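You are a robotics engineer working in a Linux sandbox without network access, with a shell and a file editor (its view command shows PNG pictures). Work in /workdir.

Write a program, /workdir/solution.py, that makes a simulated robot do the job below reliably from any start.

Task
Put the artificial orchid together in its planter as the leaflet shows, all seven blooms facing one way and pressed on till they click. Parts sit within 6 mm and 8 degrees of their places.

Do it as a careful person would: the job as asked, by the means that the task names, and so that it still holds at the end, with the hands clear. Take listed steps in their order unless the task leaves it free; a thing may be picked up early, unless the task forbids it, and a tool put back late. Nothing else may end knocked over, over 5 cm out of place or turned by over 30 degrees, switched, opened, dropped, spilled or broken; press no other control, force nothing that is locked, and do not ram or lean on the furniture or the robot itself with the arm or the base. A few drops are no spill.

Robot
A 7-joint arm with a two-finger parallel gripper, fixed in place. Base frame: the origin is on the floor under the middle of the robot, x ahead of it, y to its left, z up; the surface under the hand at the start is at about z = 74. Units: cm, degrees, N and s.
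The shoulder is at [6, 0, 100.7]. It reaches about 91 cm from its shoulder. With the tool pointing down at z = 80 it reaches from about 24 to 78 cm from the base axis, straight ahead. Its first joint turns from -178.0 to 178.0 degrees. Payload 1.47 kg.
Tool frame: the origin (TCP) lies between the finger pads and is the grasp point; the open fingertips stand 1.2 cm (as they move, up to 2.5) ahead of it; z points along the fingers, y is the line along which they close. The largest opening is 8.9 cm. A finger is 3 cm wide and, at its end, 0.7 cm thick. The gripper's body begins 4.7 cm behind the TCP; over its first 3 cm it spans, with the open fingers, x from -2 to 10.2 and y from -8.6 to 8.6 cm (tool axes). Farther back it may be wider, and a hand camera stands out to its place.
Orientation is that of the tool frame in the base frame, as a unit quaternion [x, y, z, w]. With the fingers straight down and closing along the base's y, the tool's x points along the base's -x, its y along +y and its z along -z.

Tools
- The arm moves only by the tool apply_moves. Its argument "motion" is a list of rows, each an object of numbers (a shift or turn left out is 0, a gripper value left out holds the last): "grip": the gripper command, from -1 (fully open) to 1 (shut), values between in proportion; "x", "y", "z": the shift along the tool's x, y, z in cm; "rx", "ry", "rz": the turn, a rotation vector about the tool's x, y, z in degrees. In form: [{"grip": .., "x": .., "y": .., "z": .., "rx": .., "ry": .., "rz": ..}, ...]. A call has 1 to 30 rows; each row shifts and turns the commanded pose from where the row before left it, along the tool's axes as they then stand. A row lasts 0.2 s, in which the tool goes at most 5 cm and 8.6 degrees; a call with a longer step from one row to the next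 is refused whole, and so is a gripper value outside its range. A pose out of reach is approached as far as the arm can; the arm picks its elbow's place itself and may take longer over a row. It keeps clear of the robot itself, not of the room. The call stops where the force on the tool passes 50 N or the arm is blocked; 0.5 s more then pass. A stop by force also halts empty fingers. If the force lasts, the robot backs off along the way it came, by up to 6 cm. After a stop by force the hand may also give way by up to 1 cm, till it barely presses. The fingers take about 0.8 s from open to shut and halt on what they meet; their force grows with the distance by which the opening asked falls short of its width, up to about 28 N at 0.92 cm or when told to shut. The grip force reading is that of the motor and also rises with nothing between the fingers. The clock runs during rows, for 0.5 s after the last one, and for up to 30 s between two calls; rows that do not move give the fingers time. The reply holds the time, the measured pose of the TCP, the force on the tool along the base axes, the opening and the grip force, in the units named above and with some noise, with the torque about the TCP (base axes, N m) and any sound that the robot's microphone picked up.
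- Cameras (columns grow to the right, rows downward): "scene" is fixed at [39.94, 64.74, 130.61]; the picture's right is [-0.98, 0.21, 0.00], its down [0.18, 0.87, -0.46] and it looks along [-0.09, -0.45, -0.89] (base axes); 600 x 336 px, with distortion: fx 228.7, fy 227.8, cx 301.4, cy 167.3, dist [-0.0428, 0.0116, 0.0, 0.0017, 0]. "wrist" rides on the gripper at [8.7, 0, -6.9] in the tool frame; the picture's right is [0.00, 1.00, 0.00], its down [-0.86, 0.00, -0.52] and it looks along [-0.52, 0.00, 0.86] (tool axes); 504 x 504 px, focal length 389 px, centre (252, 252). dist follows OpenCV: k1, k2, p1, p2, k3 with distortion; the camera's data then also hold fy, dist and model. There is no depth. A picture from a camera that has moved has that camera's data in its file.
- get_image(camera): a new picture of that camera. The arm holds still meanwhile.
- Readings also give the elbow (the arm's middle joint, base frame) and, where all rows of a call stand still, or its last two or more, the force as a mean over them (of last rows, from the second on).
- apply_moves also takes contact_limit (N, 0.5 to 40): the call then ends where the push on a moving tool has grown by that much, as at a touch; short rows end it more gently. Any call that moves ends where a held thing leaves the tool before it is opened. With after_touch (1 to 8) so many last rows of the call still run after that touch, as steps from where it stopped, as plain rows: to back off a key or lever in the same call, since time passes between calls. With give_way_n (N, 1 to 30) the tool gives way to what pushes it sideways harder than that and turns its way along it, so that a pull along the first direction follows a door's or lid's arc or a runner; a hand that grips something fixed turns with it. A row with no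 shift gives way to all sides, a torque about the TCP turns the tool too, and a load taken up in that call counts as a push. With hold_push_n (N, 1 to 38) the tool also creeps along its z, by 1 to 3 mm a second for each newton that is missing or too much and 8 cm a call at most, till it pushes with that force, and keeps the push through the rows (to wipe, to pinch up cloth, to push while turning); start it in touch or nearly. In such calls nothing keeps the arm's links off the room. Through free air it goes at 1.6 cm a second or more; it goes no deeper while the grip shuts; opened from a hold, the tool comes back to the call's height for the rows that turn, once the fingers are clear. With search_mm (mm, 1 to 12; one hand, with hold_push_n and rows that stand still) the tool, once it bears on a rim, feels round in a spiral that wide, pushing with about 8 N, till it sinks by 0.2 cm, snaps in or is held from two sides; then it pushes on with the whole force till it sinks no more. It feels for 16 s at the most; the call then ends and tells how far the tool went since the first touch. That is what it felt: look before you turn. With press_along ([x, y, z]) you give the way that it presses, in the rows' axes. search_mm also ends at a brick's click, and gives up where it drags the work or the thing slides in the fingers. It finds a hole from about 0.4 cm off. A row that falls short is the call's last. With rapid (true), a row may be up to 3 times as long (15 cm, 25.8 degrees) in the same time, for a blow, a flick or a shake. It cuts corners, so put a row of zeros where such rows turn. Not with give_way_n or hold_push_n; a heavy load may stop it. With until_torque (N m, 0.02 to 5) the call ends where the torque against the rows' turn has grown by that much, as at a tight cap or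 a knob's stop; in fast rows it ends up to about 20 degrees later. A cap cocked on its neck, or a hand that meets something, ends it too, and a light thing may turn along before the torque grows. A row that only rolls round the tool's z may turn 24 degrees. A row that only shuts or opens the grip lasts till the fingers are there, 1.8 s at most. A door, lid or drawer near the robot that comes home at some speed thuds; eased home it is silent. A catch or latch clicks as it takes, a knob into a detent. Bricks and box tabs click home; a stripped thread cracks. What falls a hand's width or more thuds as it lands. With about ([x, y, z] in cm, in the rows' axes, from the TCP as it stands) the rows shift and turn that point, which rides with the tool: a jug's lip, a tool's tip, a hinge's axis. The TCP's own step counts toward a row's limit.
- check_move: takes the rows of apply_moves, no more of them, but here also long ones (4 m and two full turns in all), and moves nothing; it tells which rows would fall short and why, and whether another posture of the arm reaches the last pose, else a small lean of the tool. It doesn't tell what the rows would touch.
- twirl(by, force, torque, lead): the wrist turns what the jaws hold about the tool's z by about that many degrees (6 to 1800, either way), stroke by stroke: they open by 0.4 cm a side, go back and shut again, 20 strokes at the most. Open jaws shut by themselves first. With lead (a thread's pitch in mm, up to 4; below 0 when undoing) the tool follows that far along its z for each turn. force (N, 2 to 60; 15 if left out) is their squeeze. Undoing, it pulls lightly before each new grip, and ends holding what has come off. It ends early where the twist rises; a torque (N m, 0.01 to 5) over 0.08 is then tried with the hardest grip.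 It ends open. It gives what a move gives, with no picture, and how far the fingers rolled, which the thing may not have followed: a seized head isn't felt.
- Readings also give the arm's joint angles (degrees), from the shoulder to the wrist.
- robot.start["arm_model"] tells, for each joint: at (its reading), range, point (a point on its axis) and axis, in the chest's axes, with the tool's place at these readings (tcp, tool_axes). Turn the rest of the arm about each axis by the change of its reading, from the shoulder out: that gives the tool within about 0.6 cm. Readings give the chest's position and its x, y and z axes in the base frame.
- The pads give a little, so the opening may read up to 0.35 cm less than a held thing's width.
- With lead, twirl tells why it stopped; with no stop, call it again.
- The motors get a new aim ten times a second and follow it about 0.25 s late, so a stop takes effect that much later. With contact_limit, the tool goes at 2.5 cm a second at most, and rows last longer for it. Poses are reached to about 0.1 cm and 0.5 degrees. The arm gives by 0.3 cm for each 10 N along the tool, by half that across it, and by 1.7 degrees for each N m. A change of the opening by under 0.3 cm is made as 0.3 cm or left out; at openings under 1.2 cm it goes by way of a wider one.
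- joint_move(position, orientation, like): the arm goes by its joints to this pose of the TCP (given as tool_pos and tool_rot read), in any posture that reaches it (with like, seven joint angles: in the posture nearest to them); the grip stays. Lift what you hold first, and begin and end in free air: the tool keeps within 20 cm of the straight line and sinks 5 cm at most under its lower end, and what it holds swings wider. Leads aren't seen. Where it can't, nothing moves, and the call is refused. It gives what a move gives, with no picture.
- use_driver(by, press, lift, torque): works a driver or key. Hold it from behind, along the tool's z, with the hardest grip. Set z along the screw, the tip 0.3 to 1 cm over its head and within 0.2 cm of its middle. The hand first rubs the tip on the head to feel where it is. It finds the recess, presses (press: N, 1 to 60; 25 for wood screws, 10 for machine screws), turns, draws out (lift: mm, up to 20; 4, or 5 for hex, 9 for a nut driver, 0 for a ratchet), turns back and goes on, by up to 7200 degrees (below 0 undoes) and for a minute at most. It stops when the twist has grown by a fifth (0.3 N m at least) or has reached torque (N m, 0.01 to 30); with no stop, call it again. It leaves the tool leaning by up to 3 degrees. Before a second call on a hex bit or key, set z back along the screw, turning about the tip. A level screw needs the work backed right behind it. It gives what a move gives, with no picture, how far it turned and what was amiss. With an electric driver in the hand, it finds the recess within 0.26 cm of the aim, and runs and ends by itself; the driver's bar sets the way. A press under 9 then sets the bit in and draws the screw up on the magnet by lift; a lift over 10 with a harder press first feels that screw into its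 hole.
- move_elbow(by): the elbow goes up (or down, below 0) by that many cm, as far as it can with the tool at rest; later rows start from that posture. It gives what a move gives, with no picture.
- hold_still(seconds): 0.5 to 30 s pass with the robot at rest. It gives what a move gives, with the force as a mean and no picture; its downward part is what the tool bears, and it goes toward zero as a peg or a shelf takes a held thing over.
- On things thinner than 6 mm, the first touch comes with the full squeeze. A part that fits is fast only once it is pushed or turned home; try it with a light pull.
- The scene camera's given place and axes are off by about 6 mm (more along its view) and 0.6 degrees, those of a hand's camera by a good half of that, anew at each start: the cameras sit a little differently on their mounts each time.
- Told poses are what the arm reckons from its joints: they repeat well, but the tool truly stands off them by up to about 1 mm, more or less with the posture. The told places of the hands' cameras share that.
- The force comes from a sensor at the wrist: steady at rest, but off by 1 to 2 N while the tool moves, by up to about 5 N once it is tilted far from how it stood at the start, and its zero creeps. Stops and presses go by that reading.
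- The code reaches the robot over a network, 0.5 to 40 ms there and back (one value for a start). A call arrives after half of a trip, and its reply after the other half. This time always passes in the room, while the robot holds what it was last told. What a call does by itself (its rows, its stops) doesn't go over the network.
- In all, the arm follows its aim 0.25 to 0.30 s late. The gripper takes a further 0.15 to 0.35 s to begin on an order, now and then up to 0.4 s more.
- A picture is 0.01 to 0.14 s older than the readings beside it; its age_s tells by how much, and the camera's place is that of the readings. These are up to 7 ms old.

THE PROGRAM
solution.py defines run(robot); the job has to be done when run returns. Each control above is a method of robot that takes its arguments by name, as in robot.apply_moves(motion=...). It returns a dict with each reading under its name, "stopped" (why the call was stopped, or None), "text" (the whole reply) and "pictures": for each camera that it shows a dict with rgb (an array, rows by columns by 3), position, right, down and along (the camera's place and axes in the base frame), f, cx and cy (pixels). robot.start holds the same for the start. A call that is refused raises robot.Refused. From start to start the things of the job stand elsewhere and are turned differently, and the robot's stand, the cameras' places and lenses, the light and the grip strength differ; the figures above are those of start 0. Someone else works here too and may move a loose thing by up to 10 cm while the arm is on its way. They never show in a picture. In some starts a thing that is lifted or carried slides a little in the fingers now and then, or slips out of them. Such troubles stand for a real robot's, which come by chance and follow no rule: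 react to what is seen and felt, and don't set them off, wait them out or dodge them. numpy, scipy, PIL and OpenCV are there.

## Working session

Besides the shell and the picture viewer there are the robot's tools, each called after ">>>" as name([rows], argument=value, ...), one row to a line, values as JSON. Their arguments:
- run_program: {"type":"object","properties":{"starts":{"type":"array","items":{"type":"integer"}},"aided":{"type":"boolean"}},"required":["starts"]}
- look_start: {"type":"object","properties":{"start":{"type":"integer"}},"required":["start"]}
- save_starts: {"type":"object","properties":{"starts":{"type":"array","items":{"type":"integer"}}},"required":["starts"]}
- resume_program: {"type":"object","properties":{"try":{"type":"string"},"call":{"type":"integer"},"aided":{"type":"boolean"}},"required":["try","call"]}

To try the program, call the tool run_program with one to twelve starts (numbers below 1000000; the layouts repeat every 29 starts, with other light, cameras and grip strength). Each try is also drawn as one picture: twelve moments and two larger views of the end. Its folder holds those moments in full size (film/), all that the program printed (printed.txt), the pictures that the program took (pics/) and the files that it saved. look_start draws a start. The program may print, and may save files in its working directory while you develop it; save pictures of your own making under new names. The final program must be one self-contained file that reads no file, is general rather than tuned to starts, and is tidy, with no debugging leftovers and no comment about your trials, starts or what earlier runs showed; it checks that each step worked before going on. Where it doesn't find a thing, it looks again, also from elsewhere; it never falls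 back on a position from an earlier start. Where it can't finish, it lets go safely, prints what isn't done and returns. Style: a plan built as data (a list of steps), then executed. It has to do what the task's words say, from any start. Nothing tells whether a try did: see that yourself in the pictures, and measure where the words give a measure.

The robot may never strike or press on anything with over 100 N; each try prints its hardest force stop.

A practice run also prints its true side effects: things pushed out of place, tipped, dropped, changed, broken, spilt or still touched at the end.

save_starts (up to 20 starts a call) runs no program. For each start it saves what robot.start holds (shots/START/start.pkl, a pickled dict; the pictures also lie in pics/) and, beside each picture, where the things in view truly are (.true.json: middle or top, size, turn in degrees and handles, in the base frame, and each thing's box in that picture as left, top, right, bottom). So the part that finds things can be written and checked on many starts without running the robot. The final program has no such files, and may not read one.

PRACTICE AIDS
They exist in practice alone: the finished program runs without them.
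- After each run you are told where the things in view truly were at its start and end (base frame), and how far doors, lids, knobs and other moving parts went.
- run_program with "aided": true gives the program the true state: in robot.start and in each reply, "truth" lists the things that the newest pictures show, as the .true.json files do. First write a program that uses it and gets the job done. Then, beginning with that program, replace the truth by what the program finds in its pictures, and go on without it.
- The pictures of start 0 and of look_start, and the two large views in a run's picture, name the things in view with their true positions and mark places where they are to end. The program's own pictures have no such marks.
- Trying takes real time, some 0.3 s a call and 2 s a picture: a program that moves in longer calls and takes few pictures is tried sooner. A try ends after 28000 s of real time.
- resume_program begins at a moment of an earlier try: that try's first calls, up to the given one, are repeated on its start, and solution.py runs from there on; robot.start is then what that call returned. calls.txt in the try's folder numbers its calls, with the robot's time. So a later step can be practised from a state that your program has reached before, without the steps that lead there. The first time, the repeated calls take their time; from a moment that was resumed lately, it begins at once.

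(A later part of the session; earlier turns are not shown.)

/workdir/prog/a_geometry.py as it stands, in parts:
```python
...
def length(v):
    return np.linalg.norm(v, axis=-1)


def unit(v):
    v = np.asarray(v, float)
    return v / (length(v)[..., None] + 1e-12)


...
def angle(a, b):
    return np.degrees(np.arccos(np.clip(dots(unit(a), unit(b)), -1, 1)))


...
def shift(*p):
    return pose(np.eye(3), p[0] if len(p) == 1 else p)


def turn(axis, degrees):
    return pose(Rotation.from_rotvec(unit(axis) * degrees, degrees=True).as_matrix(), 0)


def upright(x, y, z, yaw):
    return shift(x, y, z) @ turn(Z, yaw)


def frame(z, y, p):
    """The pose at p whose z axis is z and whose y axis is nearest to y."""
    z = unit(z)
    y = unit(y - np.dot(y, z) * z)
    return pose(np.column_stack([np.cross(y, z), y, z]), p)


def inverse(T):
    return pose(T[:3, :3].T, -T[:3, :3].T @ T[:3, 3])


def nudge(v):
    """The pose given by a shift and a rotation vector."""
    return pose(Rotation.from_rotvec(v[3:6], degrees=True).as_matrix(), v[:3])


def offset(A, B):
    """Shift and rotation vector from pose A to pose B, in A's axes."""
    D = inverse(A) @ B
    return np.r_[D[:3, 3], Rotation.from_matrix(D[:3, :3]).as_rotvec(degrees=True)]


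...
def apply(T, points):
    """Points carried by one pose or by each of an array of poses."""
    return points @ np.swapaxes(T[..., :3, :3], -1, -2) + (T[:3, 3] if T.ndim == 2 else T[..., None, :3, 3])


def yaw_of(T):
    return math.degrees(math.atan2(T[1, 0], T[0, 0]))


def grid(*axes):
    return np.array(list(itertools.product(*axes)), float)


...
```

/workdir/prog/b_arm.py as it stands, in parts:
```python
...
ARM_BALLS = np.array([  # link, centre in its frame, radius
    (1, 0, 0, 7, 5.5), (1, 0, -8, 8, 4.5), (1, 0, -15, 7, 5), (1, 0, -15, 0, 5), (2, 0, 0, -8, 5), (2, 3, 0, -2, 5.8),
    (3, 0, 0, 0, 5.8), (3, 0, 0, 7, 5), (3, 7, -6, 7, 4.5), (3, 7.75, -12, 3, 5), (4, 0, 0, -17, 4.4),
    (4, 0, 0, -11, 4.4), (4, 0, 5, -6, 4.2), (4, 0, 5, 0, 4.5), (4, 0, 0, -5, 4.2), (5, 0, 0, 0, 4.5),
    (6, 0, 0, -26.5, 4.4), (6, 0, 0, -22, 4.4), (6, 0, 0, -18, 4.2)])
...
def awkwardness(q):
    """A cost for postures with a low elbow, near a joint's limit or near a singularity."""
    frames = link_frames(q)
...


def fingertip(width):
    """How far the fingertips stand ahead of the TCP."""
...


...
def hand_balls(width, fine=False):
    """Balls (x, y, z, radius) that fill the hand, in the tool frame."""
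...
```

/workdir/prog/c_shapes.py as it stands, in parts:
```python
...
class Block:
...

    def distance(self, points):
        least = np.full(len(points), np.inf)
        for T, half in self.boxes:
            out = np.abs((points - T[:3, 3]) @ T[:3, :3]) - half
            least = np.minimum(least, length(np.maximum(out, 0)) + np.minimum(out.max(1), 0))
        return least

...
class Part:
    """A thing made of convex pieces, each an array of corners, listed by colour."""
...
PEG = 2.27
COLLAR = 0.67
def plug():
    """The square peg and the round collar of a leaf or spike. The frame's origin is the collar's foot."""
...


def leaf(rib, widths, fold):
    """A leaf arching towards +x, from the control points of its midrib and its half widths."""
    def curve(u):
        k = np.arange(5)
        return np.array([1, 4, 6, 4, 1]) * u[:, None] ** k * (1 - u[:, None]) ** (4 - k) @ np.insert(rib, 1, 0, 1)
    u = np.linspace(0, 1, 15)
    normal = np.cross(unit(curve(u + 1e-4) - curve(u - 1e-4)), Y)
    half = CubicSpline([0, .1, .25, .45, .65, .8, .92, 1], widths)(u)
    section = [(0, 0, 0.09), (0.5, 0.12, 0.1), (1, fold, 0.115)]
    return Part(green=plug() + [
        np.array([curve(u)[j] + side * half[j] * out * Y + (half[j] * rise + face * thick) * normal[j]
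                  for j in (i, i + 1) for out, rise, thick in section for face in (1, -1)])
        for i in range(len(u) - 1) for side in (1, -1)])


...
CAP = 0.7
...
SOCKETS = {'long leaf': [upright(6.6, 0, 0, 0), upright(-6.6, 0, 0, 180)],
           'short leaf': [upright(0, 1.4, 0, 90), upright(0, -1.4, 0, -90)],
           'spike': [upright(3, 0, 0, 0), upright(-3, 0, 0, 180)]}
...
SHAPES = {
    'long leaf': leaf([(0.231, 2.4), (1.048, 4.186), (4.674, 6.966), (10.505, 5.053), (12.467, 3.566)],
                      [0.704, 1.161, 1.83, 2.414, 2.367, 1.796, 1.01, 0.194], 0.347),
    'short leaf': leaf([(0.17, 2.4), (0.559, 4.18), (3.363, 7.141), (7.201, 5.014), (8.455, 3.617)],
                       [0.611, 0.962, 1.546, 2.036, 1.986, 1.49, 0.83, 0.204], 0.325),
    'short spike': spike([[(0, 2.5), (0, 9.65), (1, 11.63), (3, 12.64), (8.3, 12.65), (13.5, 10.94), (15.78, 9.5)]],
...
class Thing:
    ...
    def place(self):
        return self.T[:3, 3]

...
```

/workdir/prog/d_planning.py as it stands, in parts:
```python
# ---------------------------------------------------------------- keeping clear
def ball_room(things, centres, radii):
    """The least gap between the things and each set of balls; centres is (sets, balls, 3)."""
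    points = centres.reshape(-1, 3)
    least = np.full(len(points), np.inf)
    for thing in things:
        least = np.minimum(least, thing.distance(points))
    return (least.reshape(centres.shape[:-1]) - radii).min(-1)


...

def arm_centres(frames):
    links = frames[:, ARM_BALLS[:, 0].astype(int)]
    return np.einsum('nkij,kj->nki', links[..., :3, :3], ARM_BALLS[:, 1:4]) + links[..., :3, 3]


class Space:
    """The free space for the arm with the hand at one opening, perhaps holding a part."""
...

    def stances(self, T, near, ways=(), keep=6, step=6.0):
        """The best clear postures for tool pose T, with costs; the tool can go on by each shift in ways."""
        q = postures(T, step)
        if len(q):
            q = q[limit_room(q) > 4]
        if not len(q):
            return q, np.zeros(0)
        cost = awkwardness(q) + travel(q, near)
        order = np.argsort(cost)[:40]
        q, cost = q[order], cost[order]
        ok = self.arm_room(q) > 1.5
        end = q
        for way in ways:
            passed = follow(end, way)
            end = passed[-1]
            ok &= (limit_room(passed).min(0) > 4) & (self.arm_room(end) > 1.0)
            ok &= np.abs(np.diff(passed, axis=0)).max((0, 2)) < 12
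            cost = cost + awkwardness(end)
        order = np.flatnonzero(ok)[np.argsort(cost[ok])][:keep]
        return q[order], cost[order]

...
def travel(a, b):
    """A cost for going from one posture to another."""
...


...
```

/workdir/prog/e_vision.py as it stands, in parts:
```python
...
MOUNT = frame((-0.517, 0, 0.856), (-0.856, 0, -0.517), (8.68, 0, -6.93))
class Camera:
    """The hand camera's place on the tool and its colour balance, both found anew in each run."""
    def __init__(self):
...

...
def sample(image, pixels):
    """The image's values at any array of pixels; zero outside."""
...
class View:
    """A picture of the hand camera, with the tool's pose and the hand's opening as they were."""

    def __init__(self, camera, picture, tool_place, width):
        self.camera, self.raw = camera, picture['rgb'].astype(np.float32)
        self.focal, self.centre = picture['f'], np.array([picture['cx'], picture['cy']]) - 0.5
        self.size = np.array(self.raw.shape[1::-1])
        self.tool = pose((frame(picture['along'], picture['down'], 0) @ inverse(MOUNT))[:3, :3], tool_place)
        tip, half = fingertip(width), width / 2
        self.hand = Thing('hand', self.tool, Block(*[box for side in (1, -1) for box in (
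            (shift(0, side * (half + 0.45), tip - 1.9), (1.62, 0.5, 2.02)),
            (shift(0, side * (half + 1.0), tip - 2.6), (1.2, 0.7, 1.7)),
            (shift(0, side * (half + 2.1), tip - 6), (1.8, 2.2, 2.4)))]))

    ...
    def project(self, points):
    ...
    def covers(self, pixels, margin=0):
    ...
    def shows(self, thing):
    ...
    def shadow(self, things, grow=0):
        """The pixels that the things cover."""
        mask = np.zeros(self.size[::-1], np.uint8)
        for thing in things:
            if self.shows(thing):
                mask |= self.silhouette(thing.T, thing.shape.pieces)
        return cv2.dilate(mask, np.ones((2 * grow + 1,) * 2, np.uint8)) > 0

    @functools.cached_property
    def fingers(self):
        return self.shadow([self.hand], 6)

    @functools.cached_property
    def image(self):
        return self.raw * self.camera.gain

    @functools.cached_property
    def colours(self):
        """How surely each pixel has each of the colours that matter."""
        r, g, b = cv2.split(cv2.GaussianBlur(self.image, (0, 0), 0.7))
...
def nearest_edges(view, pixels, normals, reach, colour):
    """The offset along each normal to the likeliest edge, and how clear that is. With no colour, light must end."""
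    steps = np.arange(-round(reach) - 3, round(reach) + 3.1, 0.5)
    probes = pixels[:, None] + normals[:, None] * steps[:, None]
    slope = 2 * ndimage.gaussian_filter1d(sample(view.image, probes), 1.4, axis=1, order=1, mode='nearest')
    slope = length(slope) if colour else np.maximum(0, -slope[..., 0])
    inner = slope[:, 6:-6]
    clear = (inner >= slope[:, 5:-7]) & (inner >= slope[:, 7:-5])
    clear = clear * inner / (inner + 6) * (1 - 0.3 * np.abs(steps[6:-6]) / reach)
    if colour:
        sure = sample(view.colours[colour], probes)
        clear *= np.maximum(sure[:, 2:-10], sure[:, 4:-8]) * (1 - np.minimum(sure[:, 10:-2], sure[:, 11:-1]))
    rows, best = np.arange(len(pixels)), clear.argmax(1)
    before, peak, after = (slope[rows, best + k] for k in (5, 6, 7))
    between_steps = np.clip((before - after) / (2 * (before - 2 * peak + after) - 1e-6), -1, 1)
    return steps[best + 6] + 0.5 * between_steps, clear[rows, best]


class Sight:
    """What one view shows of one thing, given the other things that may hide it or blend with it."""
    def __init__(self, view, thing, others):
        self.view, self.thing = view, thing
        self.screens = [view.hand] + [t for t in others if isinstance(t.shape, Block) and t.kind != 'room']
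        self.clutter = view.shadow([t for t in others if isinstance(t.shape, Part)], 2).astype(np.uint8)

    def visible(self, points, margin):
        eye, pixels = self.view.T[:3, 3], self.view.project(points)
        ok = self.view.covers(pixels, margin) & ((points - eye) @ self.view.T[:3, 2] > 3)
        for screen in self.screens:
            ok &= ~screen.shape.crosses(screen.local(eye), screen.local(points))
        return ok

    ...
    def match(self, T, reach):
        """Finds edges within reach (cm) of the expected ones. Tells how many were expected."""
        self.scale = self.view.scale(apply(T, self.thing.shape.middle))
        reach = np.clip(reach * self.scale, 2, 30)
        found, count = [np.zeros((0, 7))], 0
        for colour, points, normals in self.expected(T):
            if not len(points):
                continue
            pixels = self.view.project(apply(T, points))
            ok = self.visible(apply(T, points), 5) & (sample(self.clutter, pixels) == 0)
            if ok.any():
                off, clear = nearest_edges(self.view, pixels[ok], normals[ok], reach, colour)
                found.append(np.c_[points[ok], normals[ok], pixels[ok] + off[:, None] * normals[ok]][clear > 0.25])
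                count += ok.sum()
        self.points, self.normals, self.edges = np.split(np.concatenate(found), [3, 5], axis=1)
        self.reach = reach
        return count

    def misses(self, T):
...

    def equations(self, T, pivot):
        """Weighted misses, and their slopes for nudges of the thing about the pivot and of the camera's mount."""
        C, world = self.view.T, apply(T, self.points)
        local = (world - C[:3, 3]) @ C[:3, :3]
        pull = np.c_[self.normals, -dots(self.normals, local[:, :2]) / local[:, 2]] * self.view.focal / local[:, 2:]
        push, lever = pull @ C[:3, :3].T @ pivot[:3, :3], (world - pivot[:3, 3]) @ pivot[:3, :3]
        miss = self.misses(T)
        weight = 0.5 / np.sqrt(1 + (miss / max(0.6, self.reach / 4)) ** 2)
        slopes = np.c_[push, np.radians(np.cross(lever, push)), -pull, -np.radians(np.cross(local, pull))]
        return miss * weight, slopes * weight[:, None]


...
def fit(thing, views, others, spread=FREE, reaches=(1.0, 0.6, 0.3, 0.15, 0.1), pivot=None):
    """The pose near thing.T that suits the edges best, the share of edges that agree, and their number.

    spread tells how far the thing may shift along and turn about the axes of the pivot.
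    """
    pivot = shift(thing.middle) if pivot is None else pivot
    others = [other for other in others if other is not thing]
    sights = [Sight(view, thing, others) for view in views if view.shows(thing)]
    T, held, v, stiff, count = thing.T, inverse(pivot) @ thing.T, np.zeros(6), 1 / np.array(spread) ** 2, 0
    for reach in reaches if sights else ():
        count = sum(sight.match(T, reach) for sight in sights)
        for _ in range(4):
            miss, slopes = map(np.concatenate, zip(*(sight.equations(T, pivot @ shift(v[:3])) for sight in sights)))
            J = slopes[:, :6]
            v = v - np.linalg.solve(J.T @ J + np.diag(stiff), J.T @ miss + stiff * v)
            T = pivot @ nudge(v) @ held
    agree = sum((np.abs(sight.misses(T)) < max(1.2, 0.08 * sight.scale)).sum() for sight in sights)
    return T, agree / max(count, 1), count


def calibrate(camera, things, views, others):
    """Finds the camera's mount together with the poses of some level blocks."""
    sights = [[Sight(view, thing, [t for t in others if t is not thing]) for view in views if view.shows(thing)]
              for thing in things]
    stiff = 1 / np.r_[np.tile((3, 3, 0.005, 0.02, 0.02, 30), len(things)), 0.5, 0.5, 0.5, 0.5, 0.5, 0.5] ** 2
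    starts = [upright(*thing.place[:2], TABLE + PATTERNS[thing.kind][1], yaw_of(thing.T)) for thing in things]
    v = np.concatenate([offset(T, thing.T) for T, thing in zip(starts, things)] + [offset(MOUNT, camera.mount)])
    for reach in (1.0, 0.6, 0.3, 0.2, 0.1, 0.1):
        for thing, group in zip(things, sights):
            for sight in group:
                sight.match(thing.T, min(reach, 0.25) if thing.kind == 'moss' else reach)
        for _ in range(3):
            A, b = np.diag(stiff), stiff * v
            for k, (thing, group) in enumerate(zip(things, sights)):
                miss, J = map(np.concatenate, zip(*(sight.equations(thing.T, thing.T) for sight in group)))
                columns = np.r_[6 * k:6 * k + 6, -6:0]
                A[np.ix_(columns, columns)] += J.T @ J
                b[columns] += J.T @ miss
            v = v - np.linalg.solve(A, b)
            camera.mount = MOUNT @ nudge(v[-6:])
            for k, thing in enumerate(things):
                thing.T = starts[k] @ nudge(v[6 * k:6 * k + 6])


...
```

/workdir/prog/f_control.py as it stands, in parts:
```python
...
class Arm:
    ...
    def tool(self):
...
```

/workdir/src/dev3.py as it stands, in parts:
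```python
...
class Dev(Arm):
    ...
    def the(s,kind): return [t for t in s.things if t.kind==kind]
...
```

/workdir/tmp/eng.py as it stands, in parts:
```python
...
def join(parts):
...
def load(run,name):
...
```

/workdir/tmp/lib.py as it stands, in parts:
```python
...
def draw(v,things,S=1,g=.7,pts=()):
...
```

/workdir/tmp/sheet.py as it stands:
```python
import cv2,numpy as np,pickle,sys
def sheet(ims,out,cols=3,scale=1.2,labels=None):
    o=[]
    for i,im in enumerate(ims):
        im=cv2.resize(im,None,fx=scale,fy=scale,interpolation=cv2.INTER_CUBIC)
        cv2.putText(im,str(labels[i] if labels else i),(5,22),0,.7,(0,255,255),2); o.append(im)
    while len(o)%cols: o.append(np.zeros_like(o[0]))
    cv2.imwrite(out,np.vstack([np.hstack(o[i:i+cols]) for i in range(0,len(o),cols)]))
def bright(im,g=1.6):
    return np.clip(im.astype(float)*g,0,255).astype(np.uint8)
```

```bash
cd /workdir && python - <<'E'
s=open('prog/e_vision.py').read()
s=s.replace('''    @functools.cached_property
    def fingers(self):
        return self.shadow([self.hand], 6)
''','''    def depths(self, things):
        """For each pixel, about how far the nearest of the things is."""
        depths = np.full(self.size[::-1], 999, np.float32)
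        pieces = [apply(thing.T, piece) for thing in things if self.shows(thing) for piece in thing.shape.pieces]
        away = [length(piece.mean(0) - self.T[:3, 3]) for piece in pieces]
        for i in np.argsort(away)[::-1]:
            corners = np.clip(self.project(pieces[i]), -9000, 9000).round().astype(np.int32)
            cv2.fillConvexPoly(depths, cv2.convexHull(corners), float(away[i]))
        return cv2.erode(depths, np.ones((7, 7), np.uint8))

    @functools.cached_property
    def fingers(self):
        """The pixels that the hand and its load cover."""
        return self.shadow([self.hand] + self.load, 6)
''')
s=s.replace('''    def __init__(self, camera, picture, tool_place, width):
        self.camera, self.raw = camera, picture['rgb'].astype(np.float32)
''','''    def __init__(self, camera, picture, tool_place, width):
        self.camera, self.raw, self.load = camera, picture['rgb'].astype(np.float32), []
''')
s=s.replace('''        self.clutter = view.shadow([t for t in others if isinstance(t.shape, Part)], 2).astype(np.uint8)
''','''        self.depths = view.depths([t for t in others if isinstance(t.shape, Part)])
''')
s=s.replace('''        ok = self.view.covers(pixels, margin) & ((points - eye) @ self.view.T[:3, 2] > 3)
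''','''        ok = self.view.covers(pixels, margin) & ((points - eye) @ self.view.T[:3, 2] > 3)
        ok &= sample(self.depths, pixels.round()) > length(points - eye) + 0.7
''')
s=s.replace("ok = self.visible(apply(T, points), 5) & (sample(self.clutter, pixels) == 0)","ok = self.visible(apply(T, points), 5)")
s=s.replace("clear *= np.maximum(sure[:, 2:-10], sure[:, 4:-8]) * (1 - np.minimum(sure[:, 10:-2], sure[:, 11:-1]))",
"clear *= np.maximum(sure[:, 2:-10], sure[:, 4:-8]) * (1 - 0.45 * np.minimum(sure[:, 10:-2], sure[:, 11:-1]))")
a=s.index('    T, held, v, stiff, count = ');b=s.index('    agree = sum(')
s=s[:a]+'''    T, held, v, count = thing.T, inverse(pivot) @ thing.T, np.zeros(7), 0
    stiff = 1 / np.r_[spread, 0.4] ** 2  # the seventh unknown is a margin, in pixels, by which all edges stand out
    for reach in reaches if sights else ():
        count = sum(sight.match(T, reach) for sight in sights)
        trust = min(1, 80 / (count + 1))
        for _ in range(4):
            miss, slopes = map(np.concatenate, zip(*(sight.equations(T, pivot @ shift(v[:3]), v[6]) for sight in sights)))
            J = slopes[:, :7]
            v = v - np.linalg.solve(trust * J.T @ J + np.diag(stiff), trust * J.T @ miss + stiff * v)
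            T = pivot @ nudge(v) @ held
'''+s[b:]
s=s.replace('''    def equations(self, T, pivot):
        """Weighted misses, and their slopes for nudges of the thing about the pivot and of the camera's mount."""''','''    def equations(self, T, pivot, margin=0):
        """Weighted misses, and their slopes: for a nudge about the pivot, the margin and a nudge of the camera."""''')
s=s.replace("        miss = self.misses(T)\n","        miss = self.misses(T) + margin\n")
s=s.replace("slopes = np.c_[push, np.radians(np.cross(lever, push)), -pull, -np.radians(np.cross(local, pull))]",
"slopes = np.c_[push, np.radians(np.cross(lever, push)), np.ones(len(miss)), -pull, -np.radians(np.cross(local, pull))]")
s=s.replace('''                columns = np.r_[6 * k:6 * k + 6, -6:0]
''','''                J, columns = np.delete(J, 6, 1), np.r_[6 * k:6 * k + 6, -6:0]
''')
open('prog/e_vision.py','w').write(s)
E
cat > tmp/v8.py <<'E'
exec(open('/workdir/tmp/lib.py').read())
def logged(run):
    L=pickle.load(open(sorted(glob.glob('/workdir/runs/%s*'%run))[-1]+'/ex.pkl','rb'));out=[]
    for n,p,r,(m,g,th) in L:
        cam=Camera();cam.mount,cam.gain=m,g
        out.append((n,View(cam,p,r['tool_pos'],r['gripper_width']),[Thing(k,T) for k,T in th]))
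    return out
L=logged('023');ims=[]
G=None
for i in (2,3,4,5,6,7,8):
    n,v,th=L[i];sp=[t for t in th if t.kind=='short spike'][0]
    if G is None: G=inverse(v.tool)@sp.T
    sp.T=v.tool@G;t0=time.time()
    T,ag,c=fit(sp,[v],th,(.3,.05,.3,2,10,2),(.6,.3,.15,.1),v.tool@shift(0,0,1.5));sp.T=T
    print(n,apply(inverse(v.tool)@T,-PEG*Z).round(2),offset(v.tool@G,T).round(2),round(ag,2),c,round(time.time()-t0,2))
    s=Sight(v,sp,th);s.match(T,.1)
    ims.append(draw(v,[sp],3,pts=s.edges)[300:1300,550:950])
sheet(ims[1:5],'tmp/a.png',4,1)
E
python tmp/v8.py
```

```text
at [ 0.4  -0.15 13.61] [ 0.02 -0.   -0.01 -0.05 -0.5  -0.15] 0.93 154 0.05
shut [ 0.33  0.11 13.63] [ 0.14  0.23 -0.04  0.48  0.53  0.92] 0.58 108 0.05
lifted [ 0.47  0.02 13.61] [ 0.02  0.16 -0.02  0.06  1.1   0.55] 0.48 117 0.04
over [ 0.61 -0.02 13.62] [-0.09  0.15 -0.02 -0.67  1.9   0.59] 0.61 121 0.05
over [ 0.41 -0.05 13.68] [ 0.06  0.13 -0.08 -0.84  0.76  1.09] 0.88 112 0.05
down [ 0.38 -0.02 13.75] [ 0.07  0.15 -0.16 -0.68  0.33  1.02] 0.61 102 0.06
down [ 0.32 -0.03 13.8 ] [ 0.1   0.14 -0.2  -0.73 -0.23  1.5 ] 0.75 102 0.06
```

View /workdir/tmp/a.png

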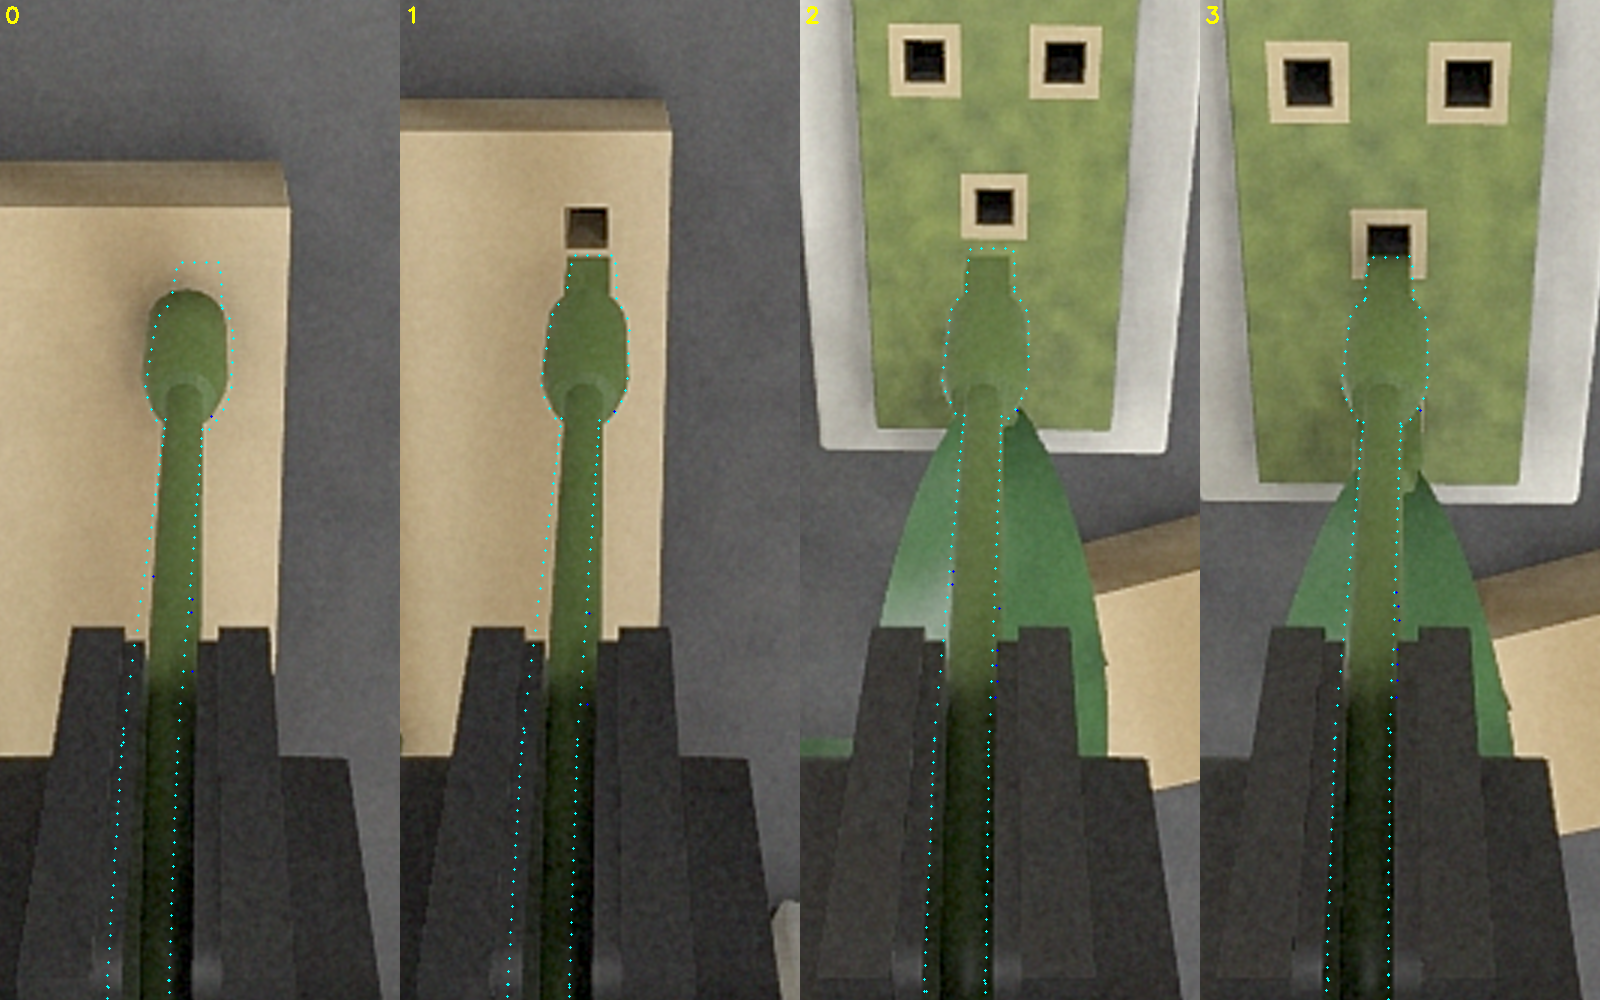

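```bash
cd /workdir && python - <<'E'
s=open('prog/c_shapes.py').read()
s=s.replace('''    return Part(green=plug() + [
        np.array([curve(u)[j] + side * half[j] * out * Y + (half[j] * rise + face * thick) * normal[j]
                  for j in (i, i + 1) for out, rise, thick in section for face in (1, -1)])
        for i in range(len(u) - 1) for side in (1, -1)])
''','''    part = Part(green=plug() + [
        np.array([curve(u)[j] + side * half[j] * out * Y + (half[j] * rise + face * thick) * normal[j]
                  for j in (i, i + 1) for out, rise, thick in section for face in (1, -1)])
        for i in range(len(u) - 1) for side in (1, -1)])
    part.rib, part.normals, part.halves, part.fold = curve(u), normal, half, fold
    return part
''')
s=s.replace('''    def distance(self, points):
        least = length(np.maximum(0, np.maximum(self.low - points, points - self.high)))
        near = least < 7
        least[near] = self.tree.query(points[near], eps=0.03)[0]
        return least
''','''    @functools.cached_property
    def gaps(self):
        """The distance to the skin on a grid round the part."""
        axes = [np.arange(a - 6, b + 6.3, 0.3) for a, b in zip(self.low, self.high)]
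        return self.tree.query(np.stack(np.meshgrid(*axes, indexing='ij'), -1), eps=0.2)[0]

    def distance(self, points):
        least = length(np.maximum(0, np.maximum(self.low - points, points - self.high)))
        near = least < 6
        least[near] = ndimage.map_coordinates(self.gaps, (points[near] - self.low + 6).T / 0.3, order=1)
        near = least < 0.6
        least[near] = self.tree.query(points[near])[0]
        return least
''')
open('prog/c_shapes.py','w').write(s)
s=open('prog/d_planning.py').read()
a=s.index('def ball_room');b=s.index('def arm_centres')
s=s[:a]+'''FAR = 6.0


def ball_room(things, centres, radii):
    """The least gap, up to FAR, between the things and each set of balls; centres is (sets, balls, 3)."""
    least = np.full(len(centres), FAR)
    middles = centres.mean(1)
    sizes = (length(centres - middles[:, None]) + radii).max(1, initial=0)
    for thing in things:
        near = thing.distance(middles) - sizes < least
        gaps = thing.distance(centres[near].reshape(-1, 3)).reshape(-1, len(radii)) - radii
        least[near] = np.minimum(least[near], gaps.min(1))
    return least


def hand_room(things, tools, width):
    """The least gap between the things and the hand at each of the tool poses."""
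    balls = np.r_[hand_balls(round(width, 1), True), ARM_BALLS[-3:, 1:]]
    finger = balls[:, 3] < 0.6
    return np.minimum(*(ball_room(things, apply(tools, group[:, :3]), group[:, 3])
                        for group in (balls[finger], balls[~finger])))


'''+s[b:]
open('prog/d_planning.py','w').write(s)
E
cat > prog/d2_grasps.py <<'E'
# ---------------------------------------------------------------- grasps
class Grasps:
    """Tool poses in a part's frame, with the part's width there, the opening to come with, and a cost for each."""

    def __init__(self, name, shape, width, play, options):
        self.name, self.width, self.opening = name, width, width + play
        poses, costs = (np.array(a) for a in zip(*options))
        own = [Thing('own', np.eye(4), shape)]
        room = np.min([hand_room(own, poses @ shift(0, 0, -back), self.opening) for back in (0, 1, 2.5)], 0)
        ok = (room > 0.18) & (hand_room(own, poses, width + 0.3) > 0.03)
        self.poses = np.concatenate([poses[ok], poses[ok] @ turn(Z, 180)])
        self.costs = np.tile((costs + tightness(room, 0.4))[ok], 2)


def tightness(room, ample=0.9):
    return 60 * np.maximum(0, ample - room)


def pinch(point, approach, closing, width, across, depth):
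    """The tool pose that has the point between the pads, so far off their middle and so far behind their tips."""
    return frame(approach, closing, point) @ shift(-across, 0, depth - fingertip(width))


def pad_contact(G, points, width):
    """Which of the points lie between the pads."""
    x, _, z = apply(inverse(G), points).T
    return (np.abs(x) < 1.3) & (z < fingertip(width) - 0.25) & (z > fingertip(width) - 3.2)


def round_grasps(low, high, width, azimuths, elevations, enough):
    """Grasps across a stretch of the z axis; they cost more the less of it lies between the pads."""
    axis, options = np.outer(np.arange(low + 0.05, high, 0.1), Z), []
    for azimuth, elevation in grid(azimuths, elevations):
        turned = turn(Z, azimuth) @ turn(Y, -elevation)
        for across, depth in grid(np.arange(-1.6, 1.7, 0.4), (-0.1, 0.2, 0.5, 0.9, 1.4)):
            G = pinch(axis.mean(0), -turned[:3, 0], turned[:3, 1], width, across, depth)
            contact = 0.1 * pad_contact(G, axis, width).sum()
            if contact > enough / 2 and pad_contact(G @ shift(0, 0, -0.15), axis, width).sum() > 3:
                options.append((G, 40 * max(0, 1 - contact / enough)))
    return options


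def leaf_grasps(shape):
    widest = shape.halves.argmax()
    edges = shape.rib[widest] + shape.fold * shape.halves[widest] * shape.normals[widest]
    width = 2 * shape.halves[widest]
    by_edges = [(pinch(edges, turn(Y, lean)[:3, :3] @ -Z, Y, width, across, depth),
                 0.15 * abs(lean) + 10 * abs(across) + 10 * abs(depth - 1.1))
                for lean, across, depth in grid(range(-180, 180, 15), (-0.5, 0, 0.5), (0.6, 1.1))]
    by_faces = []
    for i, side, lean in itertools.product(range(3, 11), (1, -1), range(-45, 46, 15)):
        out = unit(side * Y + shape.fold * shape.normals[i])
        normal = np.cross(out, np.cross(shape.normals[i], out))
        middle = shape.rib[i] + 0.5 * shape.halves[i] * out - 0.15 * normal
        by_faces.append((pinch(middle, turn(normal, lean)[:3, :3] @ -out, normal, 0.6, 0, 0.4 * shape.halves[i]),
                         70 + 0.3 * abs(lean)))
    by_collar = [(G, cost + 20) for G, cost in round_grasps(0, 2, 2 * COLLAR, range(0, 360, 15), range(-45, 61, 15), 1.6)]
    return [Grasps('edges', shape, width, 1.6, by_edges), Grasps('collar', shape, 2 * COLLAR, 1.0, by_collar),
            Grasps('faces', shape, 0.6, 1.6, by_faces)]


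def spike_grasps(shape):
    top = shape.stem[1, 2]
    line = np.concatenate([np.linspace(a, b, round(10 * length(b - a))) for a, b in zip(shape.stem, shape.stem[1:])])
    by_bend = []
    for lean, across, drop in grid(range(-90, 31, 15), np.arange(-1.2, 1.3, 0.4), np.arange(-2, 3, 0.5)):
        G = pinch((top - drop) * Z, turn(Y, lean)[:3, :3] @ -Z, Y, 0.56, across, 0.5)
        held = line[pad_contact(G, line, 0.56)]
        if len(held) > 15:
            by_bend.append((G, 0.2 * abs(lean) + max(0, 35 - len(held)) + 3 * abs(drop - 0.5)))
    by_stem = [(G, cost + 60) for z in (4.5, 7.5) for G, cost in
               round_grasps(z - 1.5, z + 1.5, 0.56, range(0, 360, 30), range(-45, 61, 15), 2.6)]
    return [Grasps('bend', shape, 0.56, 1.6, by_bend), Grasps('stem', shape, 0.56, 1.2, by_stem)]


def bloom_grasps(shape):
    by_cap = []
    for lean, across, depth in grid(range(-90, 16, 15), np.arange(-1, 1.1, 0.2), (0.3, 0.6, 0.9)):
        G = pinch(1.1 * Z, turn(Y, lean)[:3, :3] @ -Z, Y, 2 * CAP, across, depth)
        contact = 0.1 * pad_contact(G, np.outer(np.arange(0.05, 1.75, 0.1), Z), 2 * CAP).sum()
        if contact > 0.7:
            by_cap.append((G, 0.6 * abs(lean) + 25 * max(0, 1.1 - contact) + 10 * abs(across)))
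    return [Grasps('cap', shape, 2 * CAP, 1.3, by_cap)]


def moss_grasps(shape):
    options = [(pinch((x, 0, 0), turn(Y, lean)[:3, :3] @ -Z, Y, 5.6, 0, 1.2), 12 * abs(x) + abs(lean))
               for x, lean in grid(range(-4, 5), (0, -15, 15))]
    return [Grasps('sides', shape, 5.6, play, options) for play in (1.8, 0.9)]


@functools.lru_cache(None)
def grasps_of(kind):
    makers = {'leaf': leaf_grasps, 'spike': spike_grasps, 'bloom': bloom_grasps, 'moss': moss_grasps}
    return makers[kind.split()[-1]](SHAPES[kind])


E
cat > tmp/g2.py <<'E'
exec(open('/workdir/tmp/lib.py').read())
for k in ('long leaf','short leaf','short spike','tall spike','bloom','moss'):
    t0=time.time();g=grasps_of(k);print(k,[(x.name,len(x.poses),round(x.costs.min())) for x in g],round(time.time()-t0,1))
    for x in g:
        for i in np.argsort(x.costs,kind='stable')[:6:2]:
            G=x.poses[i];print('    ',x.name,round(x.costs[i]),apply(G,fingertip(x.width)*Z).round(2),G[:3,2].round(2),G[:3,1].round(2))
E
ls prog; python tmp/g2.py
```

```text
a_geometry.py
b_arm.py
c_shapes.py
d2_grasps.py
d_planning.py
e_vision.py
f_control.py
long leaf [('edges', 200, 0), ('collar', 4430, 20), ('faces', 150, 70)] 4.4
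     edges 0 [6.58 0.   5.1 ] [ 0.  0. -1.] [0. 1. 0.]
     edges 2 [6.87 0.   5.13] [ 0.26  0.   -0.97] [0. 1. 0.]
     edges 2 [6.87 0.   5.13] [ 0.26  0.   -0.97] [ 0. -1.  0.]
     collar 20 [-0.64  0.    1.64] [-0.71  0.    0.71] [0. 1. 0.]
     collar 20 [-1.27  0.    1.71] [-0.71  0.    0.71] [0. 1. 0.]
     collar 20 [-1.56  0.    1.42] [-0.71  0.    0.71] [0. 1. 0.]
     faces 70 [1.72 0.21 3.94] [ 0.19 -0.94 -0.27] [-0.54 -0.33  0.77]
     faces 70 [2.48 0.23 4.41] [ 0.15 -0.94 -0.29] [-0.43 -0.33  0.84]
     faces 70 [3.37 0.25 4.79] [ 0.11 -0.94 -0.31] [-0.31 -0.33  0.89]
short leaf [('edges', 240, 0), ('collar', 5306, 20), ('faces', 160, 70)] 3.3
     edges 0 [4.54 0.   4.97] [ 0.  0. -1.] [0. 1. 0.]
     edges 2 [4.83 0.   5.01] [ 0.26  0.   -0.97] [0. 1. 0.]
     edges 2 [4.83 0.   5.01] [ 0.26  0.   -0.97] [ 0. -1.  0.]
     collar 20 [-0.07  0.    2.2 ] [-0.71  0.    0.71] [0. 1. 0.]
     collar 20 [-0.64  0.    1.64] [-0.71  0.    0.71] [0. 1. 0.]
     collar 20 [-1.27  0.    1.71] [-0.71  0.    0.71] [0. 1. 0.]
     faces 70 [1.18 0.18 3.97] [ 0.22 -0.95 -0.21] [-0.68 -0.31  0.66]
     faces 70 [1.7  0.2  4.44] [ 0.18 -0.95 -0.25] [-0.57 -0.31  0.76]
     faces 70 [2.32 0.22 4.83] [ 0.14 -0.95 -0.28] [-0.43 -0.31  0.85]
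short spike [('bend', 638, 0), ('stem', 5246, 60)] 3.4
     bend 0 [0.4  0.   8.65] [ 0.  0. -1.] [0. 1. 0.]
     bend 0 [1.2  0.   8.65] [ 0.  0. -1.] [0. 1. 0.]
     bend 0 [0.8  0.   8.65] [ 0.  0. -1.] [ 0. -1.  0.]
     stem 60 [-0.71  0.    5.77] [-0.71  0.    0.71] [0. 1. 0.]
     stem 60 [-0.67 -0.39  4.95] [-0.75 -0.43  0.5 ] [-0.5   0.87  0.  ]
     stem 60 [-0.75 -0.43  4.73] [-0.84 -0.48  0.26] [-0.5   0.87  0.  ]
tall spike [('bend', 594, 4), ('stem', 4266, 60)] 3.9
     bend 4 [ 0.13  0.   15.67] [ 0.26  0.   -0.97] [0. 1. 0.]
     bend 4 [ 0.9   0.   15.87] [ 0.26  0.   -0.97] [0. 1. 0.]
     bend 4 [ 0.13  0.   15.67] [ 0.26  0.   -0.97] [ 0. -1.  0.]
     stem 60 [-0.71  0.    5.77] [-0.71  0.    0.71] [0. 1. 0.]
     stem 60 [-1.21  0.    5.2 ] [-0.87  0.    0.5 ] [0. 1. 0.]
     stem 60 [-1.35  0.    4.86] [-0.97  0.    0.26] [0. 1. 0.]
bloom [('cap', 116, 10)] 0.2
     cap 10 [-1.   0.   0.2] [ 0.  0. -1.] [0. 1. 0.]
     cap 13 [-1.   0.   0.5] [ 0.  0. -1.] [0. 1. 0.]
     cap 15 [-0.8  0.   0.2] [ 0.  0. -1.] [0. 1. 0.]
moss [('sides', 54, 0), ('sides', 54, 0)] 0.0
     sides 0 [ 0.   0.  -1.2] [ 0.  0. -1.] [0. 1. 0.]
     sides 12 [-1.   0.  -1.2] [ 0.  0. -1.] [0. 1. 0.]
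     sides 12 [-1.   0.  -1.2] [ 0.  0. -1.] [ 0. -1.  0.]
     sides 0 [ 0.   0.  -1.2] [ 0.  0. -1.] [0. 1. 0.]
     sides 12 [-1.   0.  -1.2] [ 0.  0. -1.] [0. 1. 0.]
     sides 12 [-1.   0.  -1.2] [ 0.  0. -1.] [ 0. -1.  0.]
```

```bash
cd /workdir && mv prog/d_planning.py prog/d1_planning.py && cat >> prog/d2_grasps.py <<'E'
STANDOFF = 5.0


def raised(T, height):
    return shift(0, 0, height) @ T


def backed(T, distance):
    return T @ shift(0, 0, -distance)


def clearance_costs(things, tools, opening, moves):
    """Costs for having the hand at each of the tool poses and at the poses that the moves make of it."""
    lean = angle(tools[:, :3, 2], -Z)
    room = np.where(lean < 97, FAR, 0)
    for move in moves:
        ok = room > 0.15
        room[ok] = np.minimum(room[ok], hand_room(things, move(tools[ok]), opening))
    return np.where(room > 0.15, tightness(room) + 0.2 * lean + 0.6 * np.maximum(0, lean - 60), np.inf)


APPROACH = [functools.partial(backed, distance=d) for d in (0, 1.5, 3, STANDOFF)]
ASCENT = [functools.partial(raised, height=h) for h in (1.5, 3, STANDOFF)]


def blindness(shape, poses):
    """Costs for grasps from which the camera has a poor view of an upright part's foot."""
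    cameras = poses @ MOUNT
    eyes = cameras[:, :3, 3]
    lines = eyes[:, None] - unit(eyes)[:, None] * np.maximum(0, length(eyes) - 4)[:, None, None] * np.linspace(0, 1, 30)[:, None]
    hidden = shape.distance(lines.reshape(-1, 3)).reshape(len(eyes), -1).min(1) < 0.25
    return 30 * hidden + 1.5 * np.maximum(0, angle(cameras[:, :3, 2], -Z) - 40) + 3 * np.maximum(0, angle(cameras[:, :3, 2], -eyes) - 25)


class Transfer:
    """A way to take a part and set it at a goal, or so much short of it as the hand needs."""

    def __init__(self, family, grasp, goal, short, cost):
        self.family, self.grasp, self.goal, self.short, self.cost = family, grasp, goal, short, cost


def pick_ways(tool):
    return backed(tool, STANDOFF), [STANDOFF * tool[:3, 2], STANDOFF * Z]


def place_ways(tool):
    return raised(tool, STANDOFF), [-STANDOFF * Z, -STANDOFF * tool[:3, 2]]


def plan_transfer(part, goals, others, near, shorts=(0,), fitting=True):
    """The best way to take the part from where it is to one of the goal poses, or None."""
    options = []
    for family in grasps_of(part.kind):
        costs = family.costs + clearance_costs(others, part.T @ family.poses, family.opening, APPROACH + ASCENT)
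        poses, costs = family.poses[np.isfinite(costs)], costs[np.isfinite(costs)]
        if not len(poses):
            continue
        costs = costs + fitting * blindness(part.shape, poses)
        for goal, short in itertools.product(goals, shorts):
            total = costs + 40 * short + 20 * (short > 0) + clearance_costs(
                others, raised(goal, short) @ poses, family.opening, APPROACH + ASCENT)
            options += [Transfer(family, poses[i], goal, short, total[i]) for i in np.flatnonzero(np.isfinite(total))]
    known, best = {}, None

    def reach_cost(tool, ways):
        key = (ways, tuple((tool[:3, :3] * 10).round().flat), tuple((tool[:3, 3] / 4).round()))
        if key not in known:
            known[key] = min(Space(others, 4).stances(ways(tool)[0], near, ways(tool)[1], travel_weight=0.1)[1], default=np.inf)
        return known[key]
    for option in sorted(options, key=lambda option: option.cost):
        if (best and option.cost > best.cost - 10) or len(known) > (40 if best else 200):
            break
        option.cost += 0.5 * reach_cost(part.T @ option.grasp, pick_ways)
        if np.isfinite(option.cost):
            option.cost += 0.5 * reach_cost(raised(option.goal, option.short) @ option.grasp, place_ways)
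        if option.cost < (best.cost if best else np.inf):
            best = option
    return best


E
python - <<'E'
s=open('/workdir/prog/d1_planning.py').read()
s=s.replace("def stances(self, T, near, ways=(), keep=6, step=6.0):","def stances(self, T, near, ways=(), keep=6, step=6.0, travel_weight=1.0):")
s=s.replace("cost = awkwardness(q) + travel(q, near)\n","cost = awkwardness(q) + travel_weight * travel(q, near)\n")
open('/workdir/prog/d1_planning.py','w').write(s)
E
cat > tmp/g3.py <<'E'
exec(open('/workdir/tmp/lib.py').read())
def scene(s):
    m,g,th=pickle.load(open(f'/workdir/tmp/all{s}.pkl','rb'));return [Thing(k,T) for k,T in th]+[Thing('room',np.eye(4))]
q0=np.array([15,2,0,108,0,69,-130.])
def desc(tr,part):
    if tr is None: return 'NONE'
    return f"{tr.family.name[0]}{tr.cost:.0f}/{tr.short}/{angle((part.T@tr.grasp)[:3,2],-Z):.0f}/{angle((tr.goal@tr.grasp)[:3,2],-Z):.0f}"
for s in map(int,sys.argv[1:]):
    th=scene(s);t0=time.time();the=lambda k:[t for t in th if t.kind==k];out=[]
    pl,=the('planter');moss,=the('moss')
    def do(parts,goals,shorts=(0,)):
        trs=[(plan_transfer(p,goals,[t for t in th if t is not p],q0,shorts),p) for p in parts]
        tr,p=min(trs,key=lambda o:o[0].cost if o[0] else 1e9)
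        out.append(desc(tr,p));g=tr.goal if tr else goals[0];p.T=g;parts.remove(p);goals[:]=[x for x in goals if x is not g];return p
    do([moss],[upright(*pl.place[:2],82.43,yaw_of(pl.T)+f) for f in (0,180)])
    for k in ('long leaf','short leaf'):
        P=the(k);goals=[moss.T@T for T in SOCKETS[k]]
        for _ in range(2): do(P,goals,(0,.4,.8,1.1))
    goals=[moss.T@T for T in SOCKETS['spike']];B=the('bloom')
    for k,face in (('short spike',90),('tall spike',-90)):
        sp=do(the(k),goals)
        for seat in sp.shape.seats:
            P=B[:1];do(P,[sp.T@shift(seat)@turn(Z,face)]);B=B[1:]
    print(s,' '.join(out),round(time.time()-t0),flush=True)
E
(python tmp/g3.py $(seq 29 43) > tmp/o1 & python tmp/g3.py $(seq 44 57) > tmp/o2; wait); cat tmp/o1 tmp/o2
```

```text
29 s20/0/0/0 f238/0/23/59 NONE f149/0/8/73 NONE s94/0/29/30 NONE c35/0/4/0 c126/0/3/0 s115/0/61/60 NONE c35/0/3/0 c39/0/3/0 c81/0/3/0 66
30 s39/0/0/0 e92/0/2/0 e142/0/28/30 e24/0/2/0 f234/0.8/24/57 s104/0/30/30 c30/0/3/0 c23/0/3/0 c40/0/3/0 s110/0/60/60 NONE NONE NONE NONE 45
31 s21/0/0/0 e160/0/43/45 NONE f150/0/8/73 NONE s92/0/29/30 c25/0/2/0 c35/0/3/0 c93/0/3/0 s113/0/61/60 c64/0/3/0 c35/0/3/0 c23/0/3/0 c63/0/3/0 34
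32 s39/0/0/0 e77/0/28/15 c283/1.1/14/60 f171/0/16/73 NONE s127/0/60/60 c76/0/3/0 c150/0/3/0 NONE s125/0/60/60 NONE NONE NONE NONE 28
33 s19/0/0/0 e166/0/58/60 NONE f223/0/7/72 f293/0.4/6/72 b82/0/13/15 c24/0/3/0 c29/0/3/0 c46/0/3/0 b33/0/2/0 NONE NONE c18/0/3/0 c50/0/3/0 30
34 s20/0/0/0 e14/0/2/0 NONE e11/0/19/0 NONE s101/0/61/60 c22/0/3/0 c22/0/3/0 c42/0/3/0 b34/0/13/15 c21/0/3/0 c24/0/3/0 c32/0/3/0 c85/0/3/0 27
35 s26/0/0/0 e14/0/2/0 c170/1.1/14/60 f161/0/7/72 f249/0.8/23/57 b73/0/43/45 c22/0/3/0 c21/0/3/0 c39/0/3/0 b10/0/2/0 c128/0/42/45 c21/0/2/0 c21/0/2/0 c53/0/3/0 30
36 s19/0/0/0 e17/0/2/0 f331/0/33/74 f157/0/28/66 NONE s95/0/30/30 c23/0/3/0 c23/0/3/0 c40/0/3/0 b34/0/13/15 c68/0/3/0 c23/0/3/0 c23/0/3/0 c68/0/3/0 36
37 s49/0/0/0 f147/0/10/66 NONE f158/0/29/66 NONE s98/0/30/30 c119/0/2/0 c120/0/3/0 c152/0/3/0 b135/0/28/30 NONE NONE NONE NONE 29
38 s22/0/0/0 e143/0/35/60 c242/1.1/13/75 f156/0/27/66 NONE s95/0/60/60 c18/0/3/0 c18/0/3/0 c37/0/3/0 s101/0/60/60 c18/0/2/0 c22/0/3/0 c32/0/3/0 c133/0/3/0 28
39 s63/0/0/0 f128/0/7/66 NONE f167/0/29/71 NONE s97/0/29/30 NONE NONE c166/0/3/0 s99/0/60/60 NONE NONE NONE NONE 20
40 s28/0/0/0 e39/0/2/0 NONE f153/0/28/66 f305/0.8/23/57 s103/0/61/60 c25/0/3/0 c26/0/3/0 c46/0/3/0 b32/0/13/15 c68/0/2/0 NONE NONE NONE 25
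41 s23/0/0/0 c141/1.1/1/75 c177/1.1/16/75 e11/0/2/0 f247/0/31/71 s114/0/30/30 c17/0/2/0 c24/0/2/0 c68/0/2/0 b26/0/13/15 c17/0/2/0 c31/0/2/0 c56/0/2/0 c264/0/2/0 23
42 s18/0/0/0 e12/0/2/0 f186/0/27/64 f158/0/29/66 NONE s83/0/29/30 c21/0/3/0 c21/0/3/0 c38/0/3/0 b8/0/2/0 c20/0/2/0 c21/0/2/0 c18/0/2/0 c51/0/2/0 20
43 s38/0/0/0 e73/0/13/15 f425/0/24/84 f167/0/17/73 NONE s97/0/29/30 c126/0/2/0 NONE NONE s114/0/30/30 NONE NONE NONE NONE 13
44 s27/0/0/0 e16/0/3/0 f215/0/10/66 f153/0/27/66 NONE s81/0/29/30 c18/0/2/0 c17/0/2/0 c34/0/2/0 b21/0/2/0 c16/0/3/0 c19/0/3/0 c143/0/13/15 NONE 67
45 s26/0/0/0 f158/0/28/68 NONE f150/0/8/73 f170/0/8/73 s94/0/29/30 c21/0/3/0 c23/0/3/0 c38/0/2/0 b8/0/2/0 c32/0/3/0 c22/0/2/0 c18/0/2/0 c53/0/3/0 41
46 s22/0/0/0 f147/0/12/67 f169/0/9/74 f150/0/28/66 NONE s87/0/29/30 c18/0/3/0 c18/0/3/0 c35/0/3/0 b21/0/2/0 c17/0/3/0 c19/0/2/0 c47/0/13/15 c290/0/43/45 34
47 s18/0/0/0 f155/0/15/69 NONE f158/0/8/72 f259/0/7/72 s96/0/30/30 c21/0/3/0 c21/0/3/0 c40/0/3/0 s99/0/60/60 NONE c22/0/3/0 c26/0/3/0 c77/0/3/0 27
48 s18/0/0/0 e11/0/2/0 c502/1.1/15/75 e15/0/2/0 f200/0/8/72 s130/0/61/60 NONE c22/0/3/0 c42/0/3/0 b133/0/43/45 c110/0/12/15 c34/0/3/0 c41/0/3/0 c86/0/3/0 29
49 s69/0/0/0 e65/0/2/0 NONE f155/0/28/66 NONE s167/0/59/60 NONE NONE NONE s168/0/60/60 NONE NONE c69/0/3/0 c144/0/3/0 27
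50 s20/0/0/0 f149/0/9/66 NONE f173/0/7/72 NONE s87/0/29/30 c23/0/3/0 c21/0/3/0 c39/0/3/0 b96/0/13/15 c37/0/3/0 c22/0/2/0 c19/0/3/0 c58/0/3/0 29
51 s25/0/0/0 f165/0/12/67 c517/1.1/33/45 f153/0/28/66 NONE s102/0/30/30 c18/0/3/0 c18/0/3/0 c39/0/3/0 b54/0/28/30 c17/0/3/0 c45/0/3/0 NONE NONE 28
52 s22/0/0/0 f175/0/12/67 NONE f152/0/9/73 f154/0/29/66 s95/0/30/30 c19/0/2/0 c18/0/3/0 c35/0/3/0 b52/0/13/15 NONE c21/0/2/0 NONE NONE 34
53 s26/0/0/0 c164/1.1/13/75 f171/0/17/72 f155/0/27/66 NONE b81/0/13/15 c18/0/2/0 c18/0/2/0 c35/0/2/0 b19/0/2/0 c19/0/2/0 c19/0/2/0 c17/0/2/0 c130/0/13/15 26
54 s24/0/0/0 e13/0/2/0 f151/0/25/67 f151/0/27/66 f239/0/7/72 b81/0/13/15 c21/0/3/0 c24/0/3/0 c45/0/3/0 b16/0/2/0 c23/0/2/0 c26/0/2/0 c17/0/2/0 c47/0/2/0 29
55 s21/0/0/0 e53/0/2/0 c264/1.1/32/45 f153/0/28/66 c302/1.1/41/45 b78/0/13/15 c26/0/3/0 c19/0/3/0 c37/0/2/0 b17/0/2/0 NONE c45/0/2/0 c16/0/2/0 c49/0/2/0 26
56 s40/0/0/0 f169/0/9/66 f201/0/16/70 f164/0/18/73 NONE s171/0/60/60 NONE NONE NONE s133/0/60/60 NONE c88/0/3/0 c67/0/3/0 c127/0/4/0 24
57 s31/0/0/0 e62/0/2/0 NONE e26/0/2/0 f187/0/27/62 s100/0/29/30 c32/0/3/0 c142/0/4/0 NONE s101/0/60/60 c23/0/2/0 c25/0/3/0 c23/0/3/0 c57/0/3/0 19
```

```bash
cd /workdir && cat > tmp/g4.py <<'E'
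exec(open('/workdir/tmp/lib.py').read())
def scene(s):
    m,g,th=pickle.load(open(f'/workdir/tmp/all{s}.pkl','rb'));return [Thing(k,T) for k,T in th]+[Thing('room',np.eye(4))]
def plan(th,S=4):
    im=np.full((150*S,110*S,3),255,'u1')
    px=lambda p:np.round(np.c_[(p[:,0]+15)*S,(90-p[:,1])*S]).astype('i4')
    for r in (30,50,70,90): cv2.circle(im,(15*S,90*S),r*S,(200,200,200),1)
    for t in sorted(th,key=lambda t:isinstance(t.shape,Part)):
        if t.kind=='room': continue
        col={'planter':(120,120,120),'moss':(0,160,120),'leaflet':(255,200,200),'bloom':(200,0,200)}.get(t.kind,(100,180,220) if 'rack' in t.kind else (0,110,0))
        for p in t.shape.pieces: cv2.fillConvexPoly(im,cv2.convexHull(px(apply(t.T,p))),col)
    return im
if __name__=='__main__':
    sheet([plan(scene(s),2) for s in range(29,58)],'tmp/a.png',8,1.05,[str(s) for s in range(29,58)])
    print([(s,round(float(length(t.place[:2])))) for s in range(29,58) for t in scene(s) if t.kind=='planter'])
E
python tmp/g4.py
```

```text
[(29, 60), (30, 67), (31, 63), (32, 67), (33, 54), (34, 59), (35, 48), (36, 59), (37, 69), (38, 51), (39, 71), (40, 65), (41, 51), (42, 58), (43, 67), (44, 58), (45, 48), (46, 57), (47, 55), (48, 55), (49, 73), (50, 58), (51, 60), (52, 59), (53, 55), (54, 47), (55, 54), (56, 68), (57, 61)]
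```

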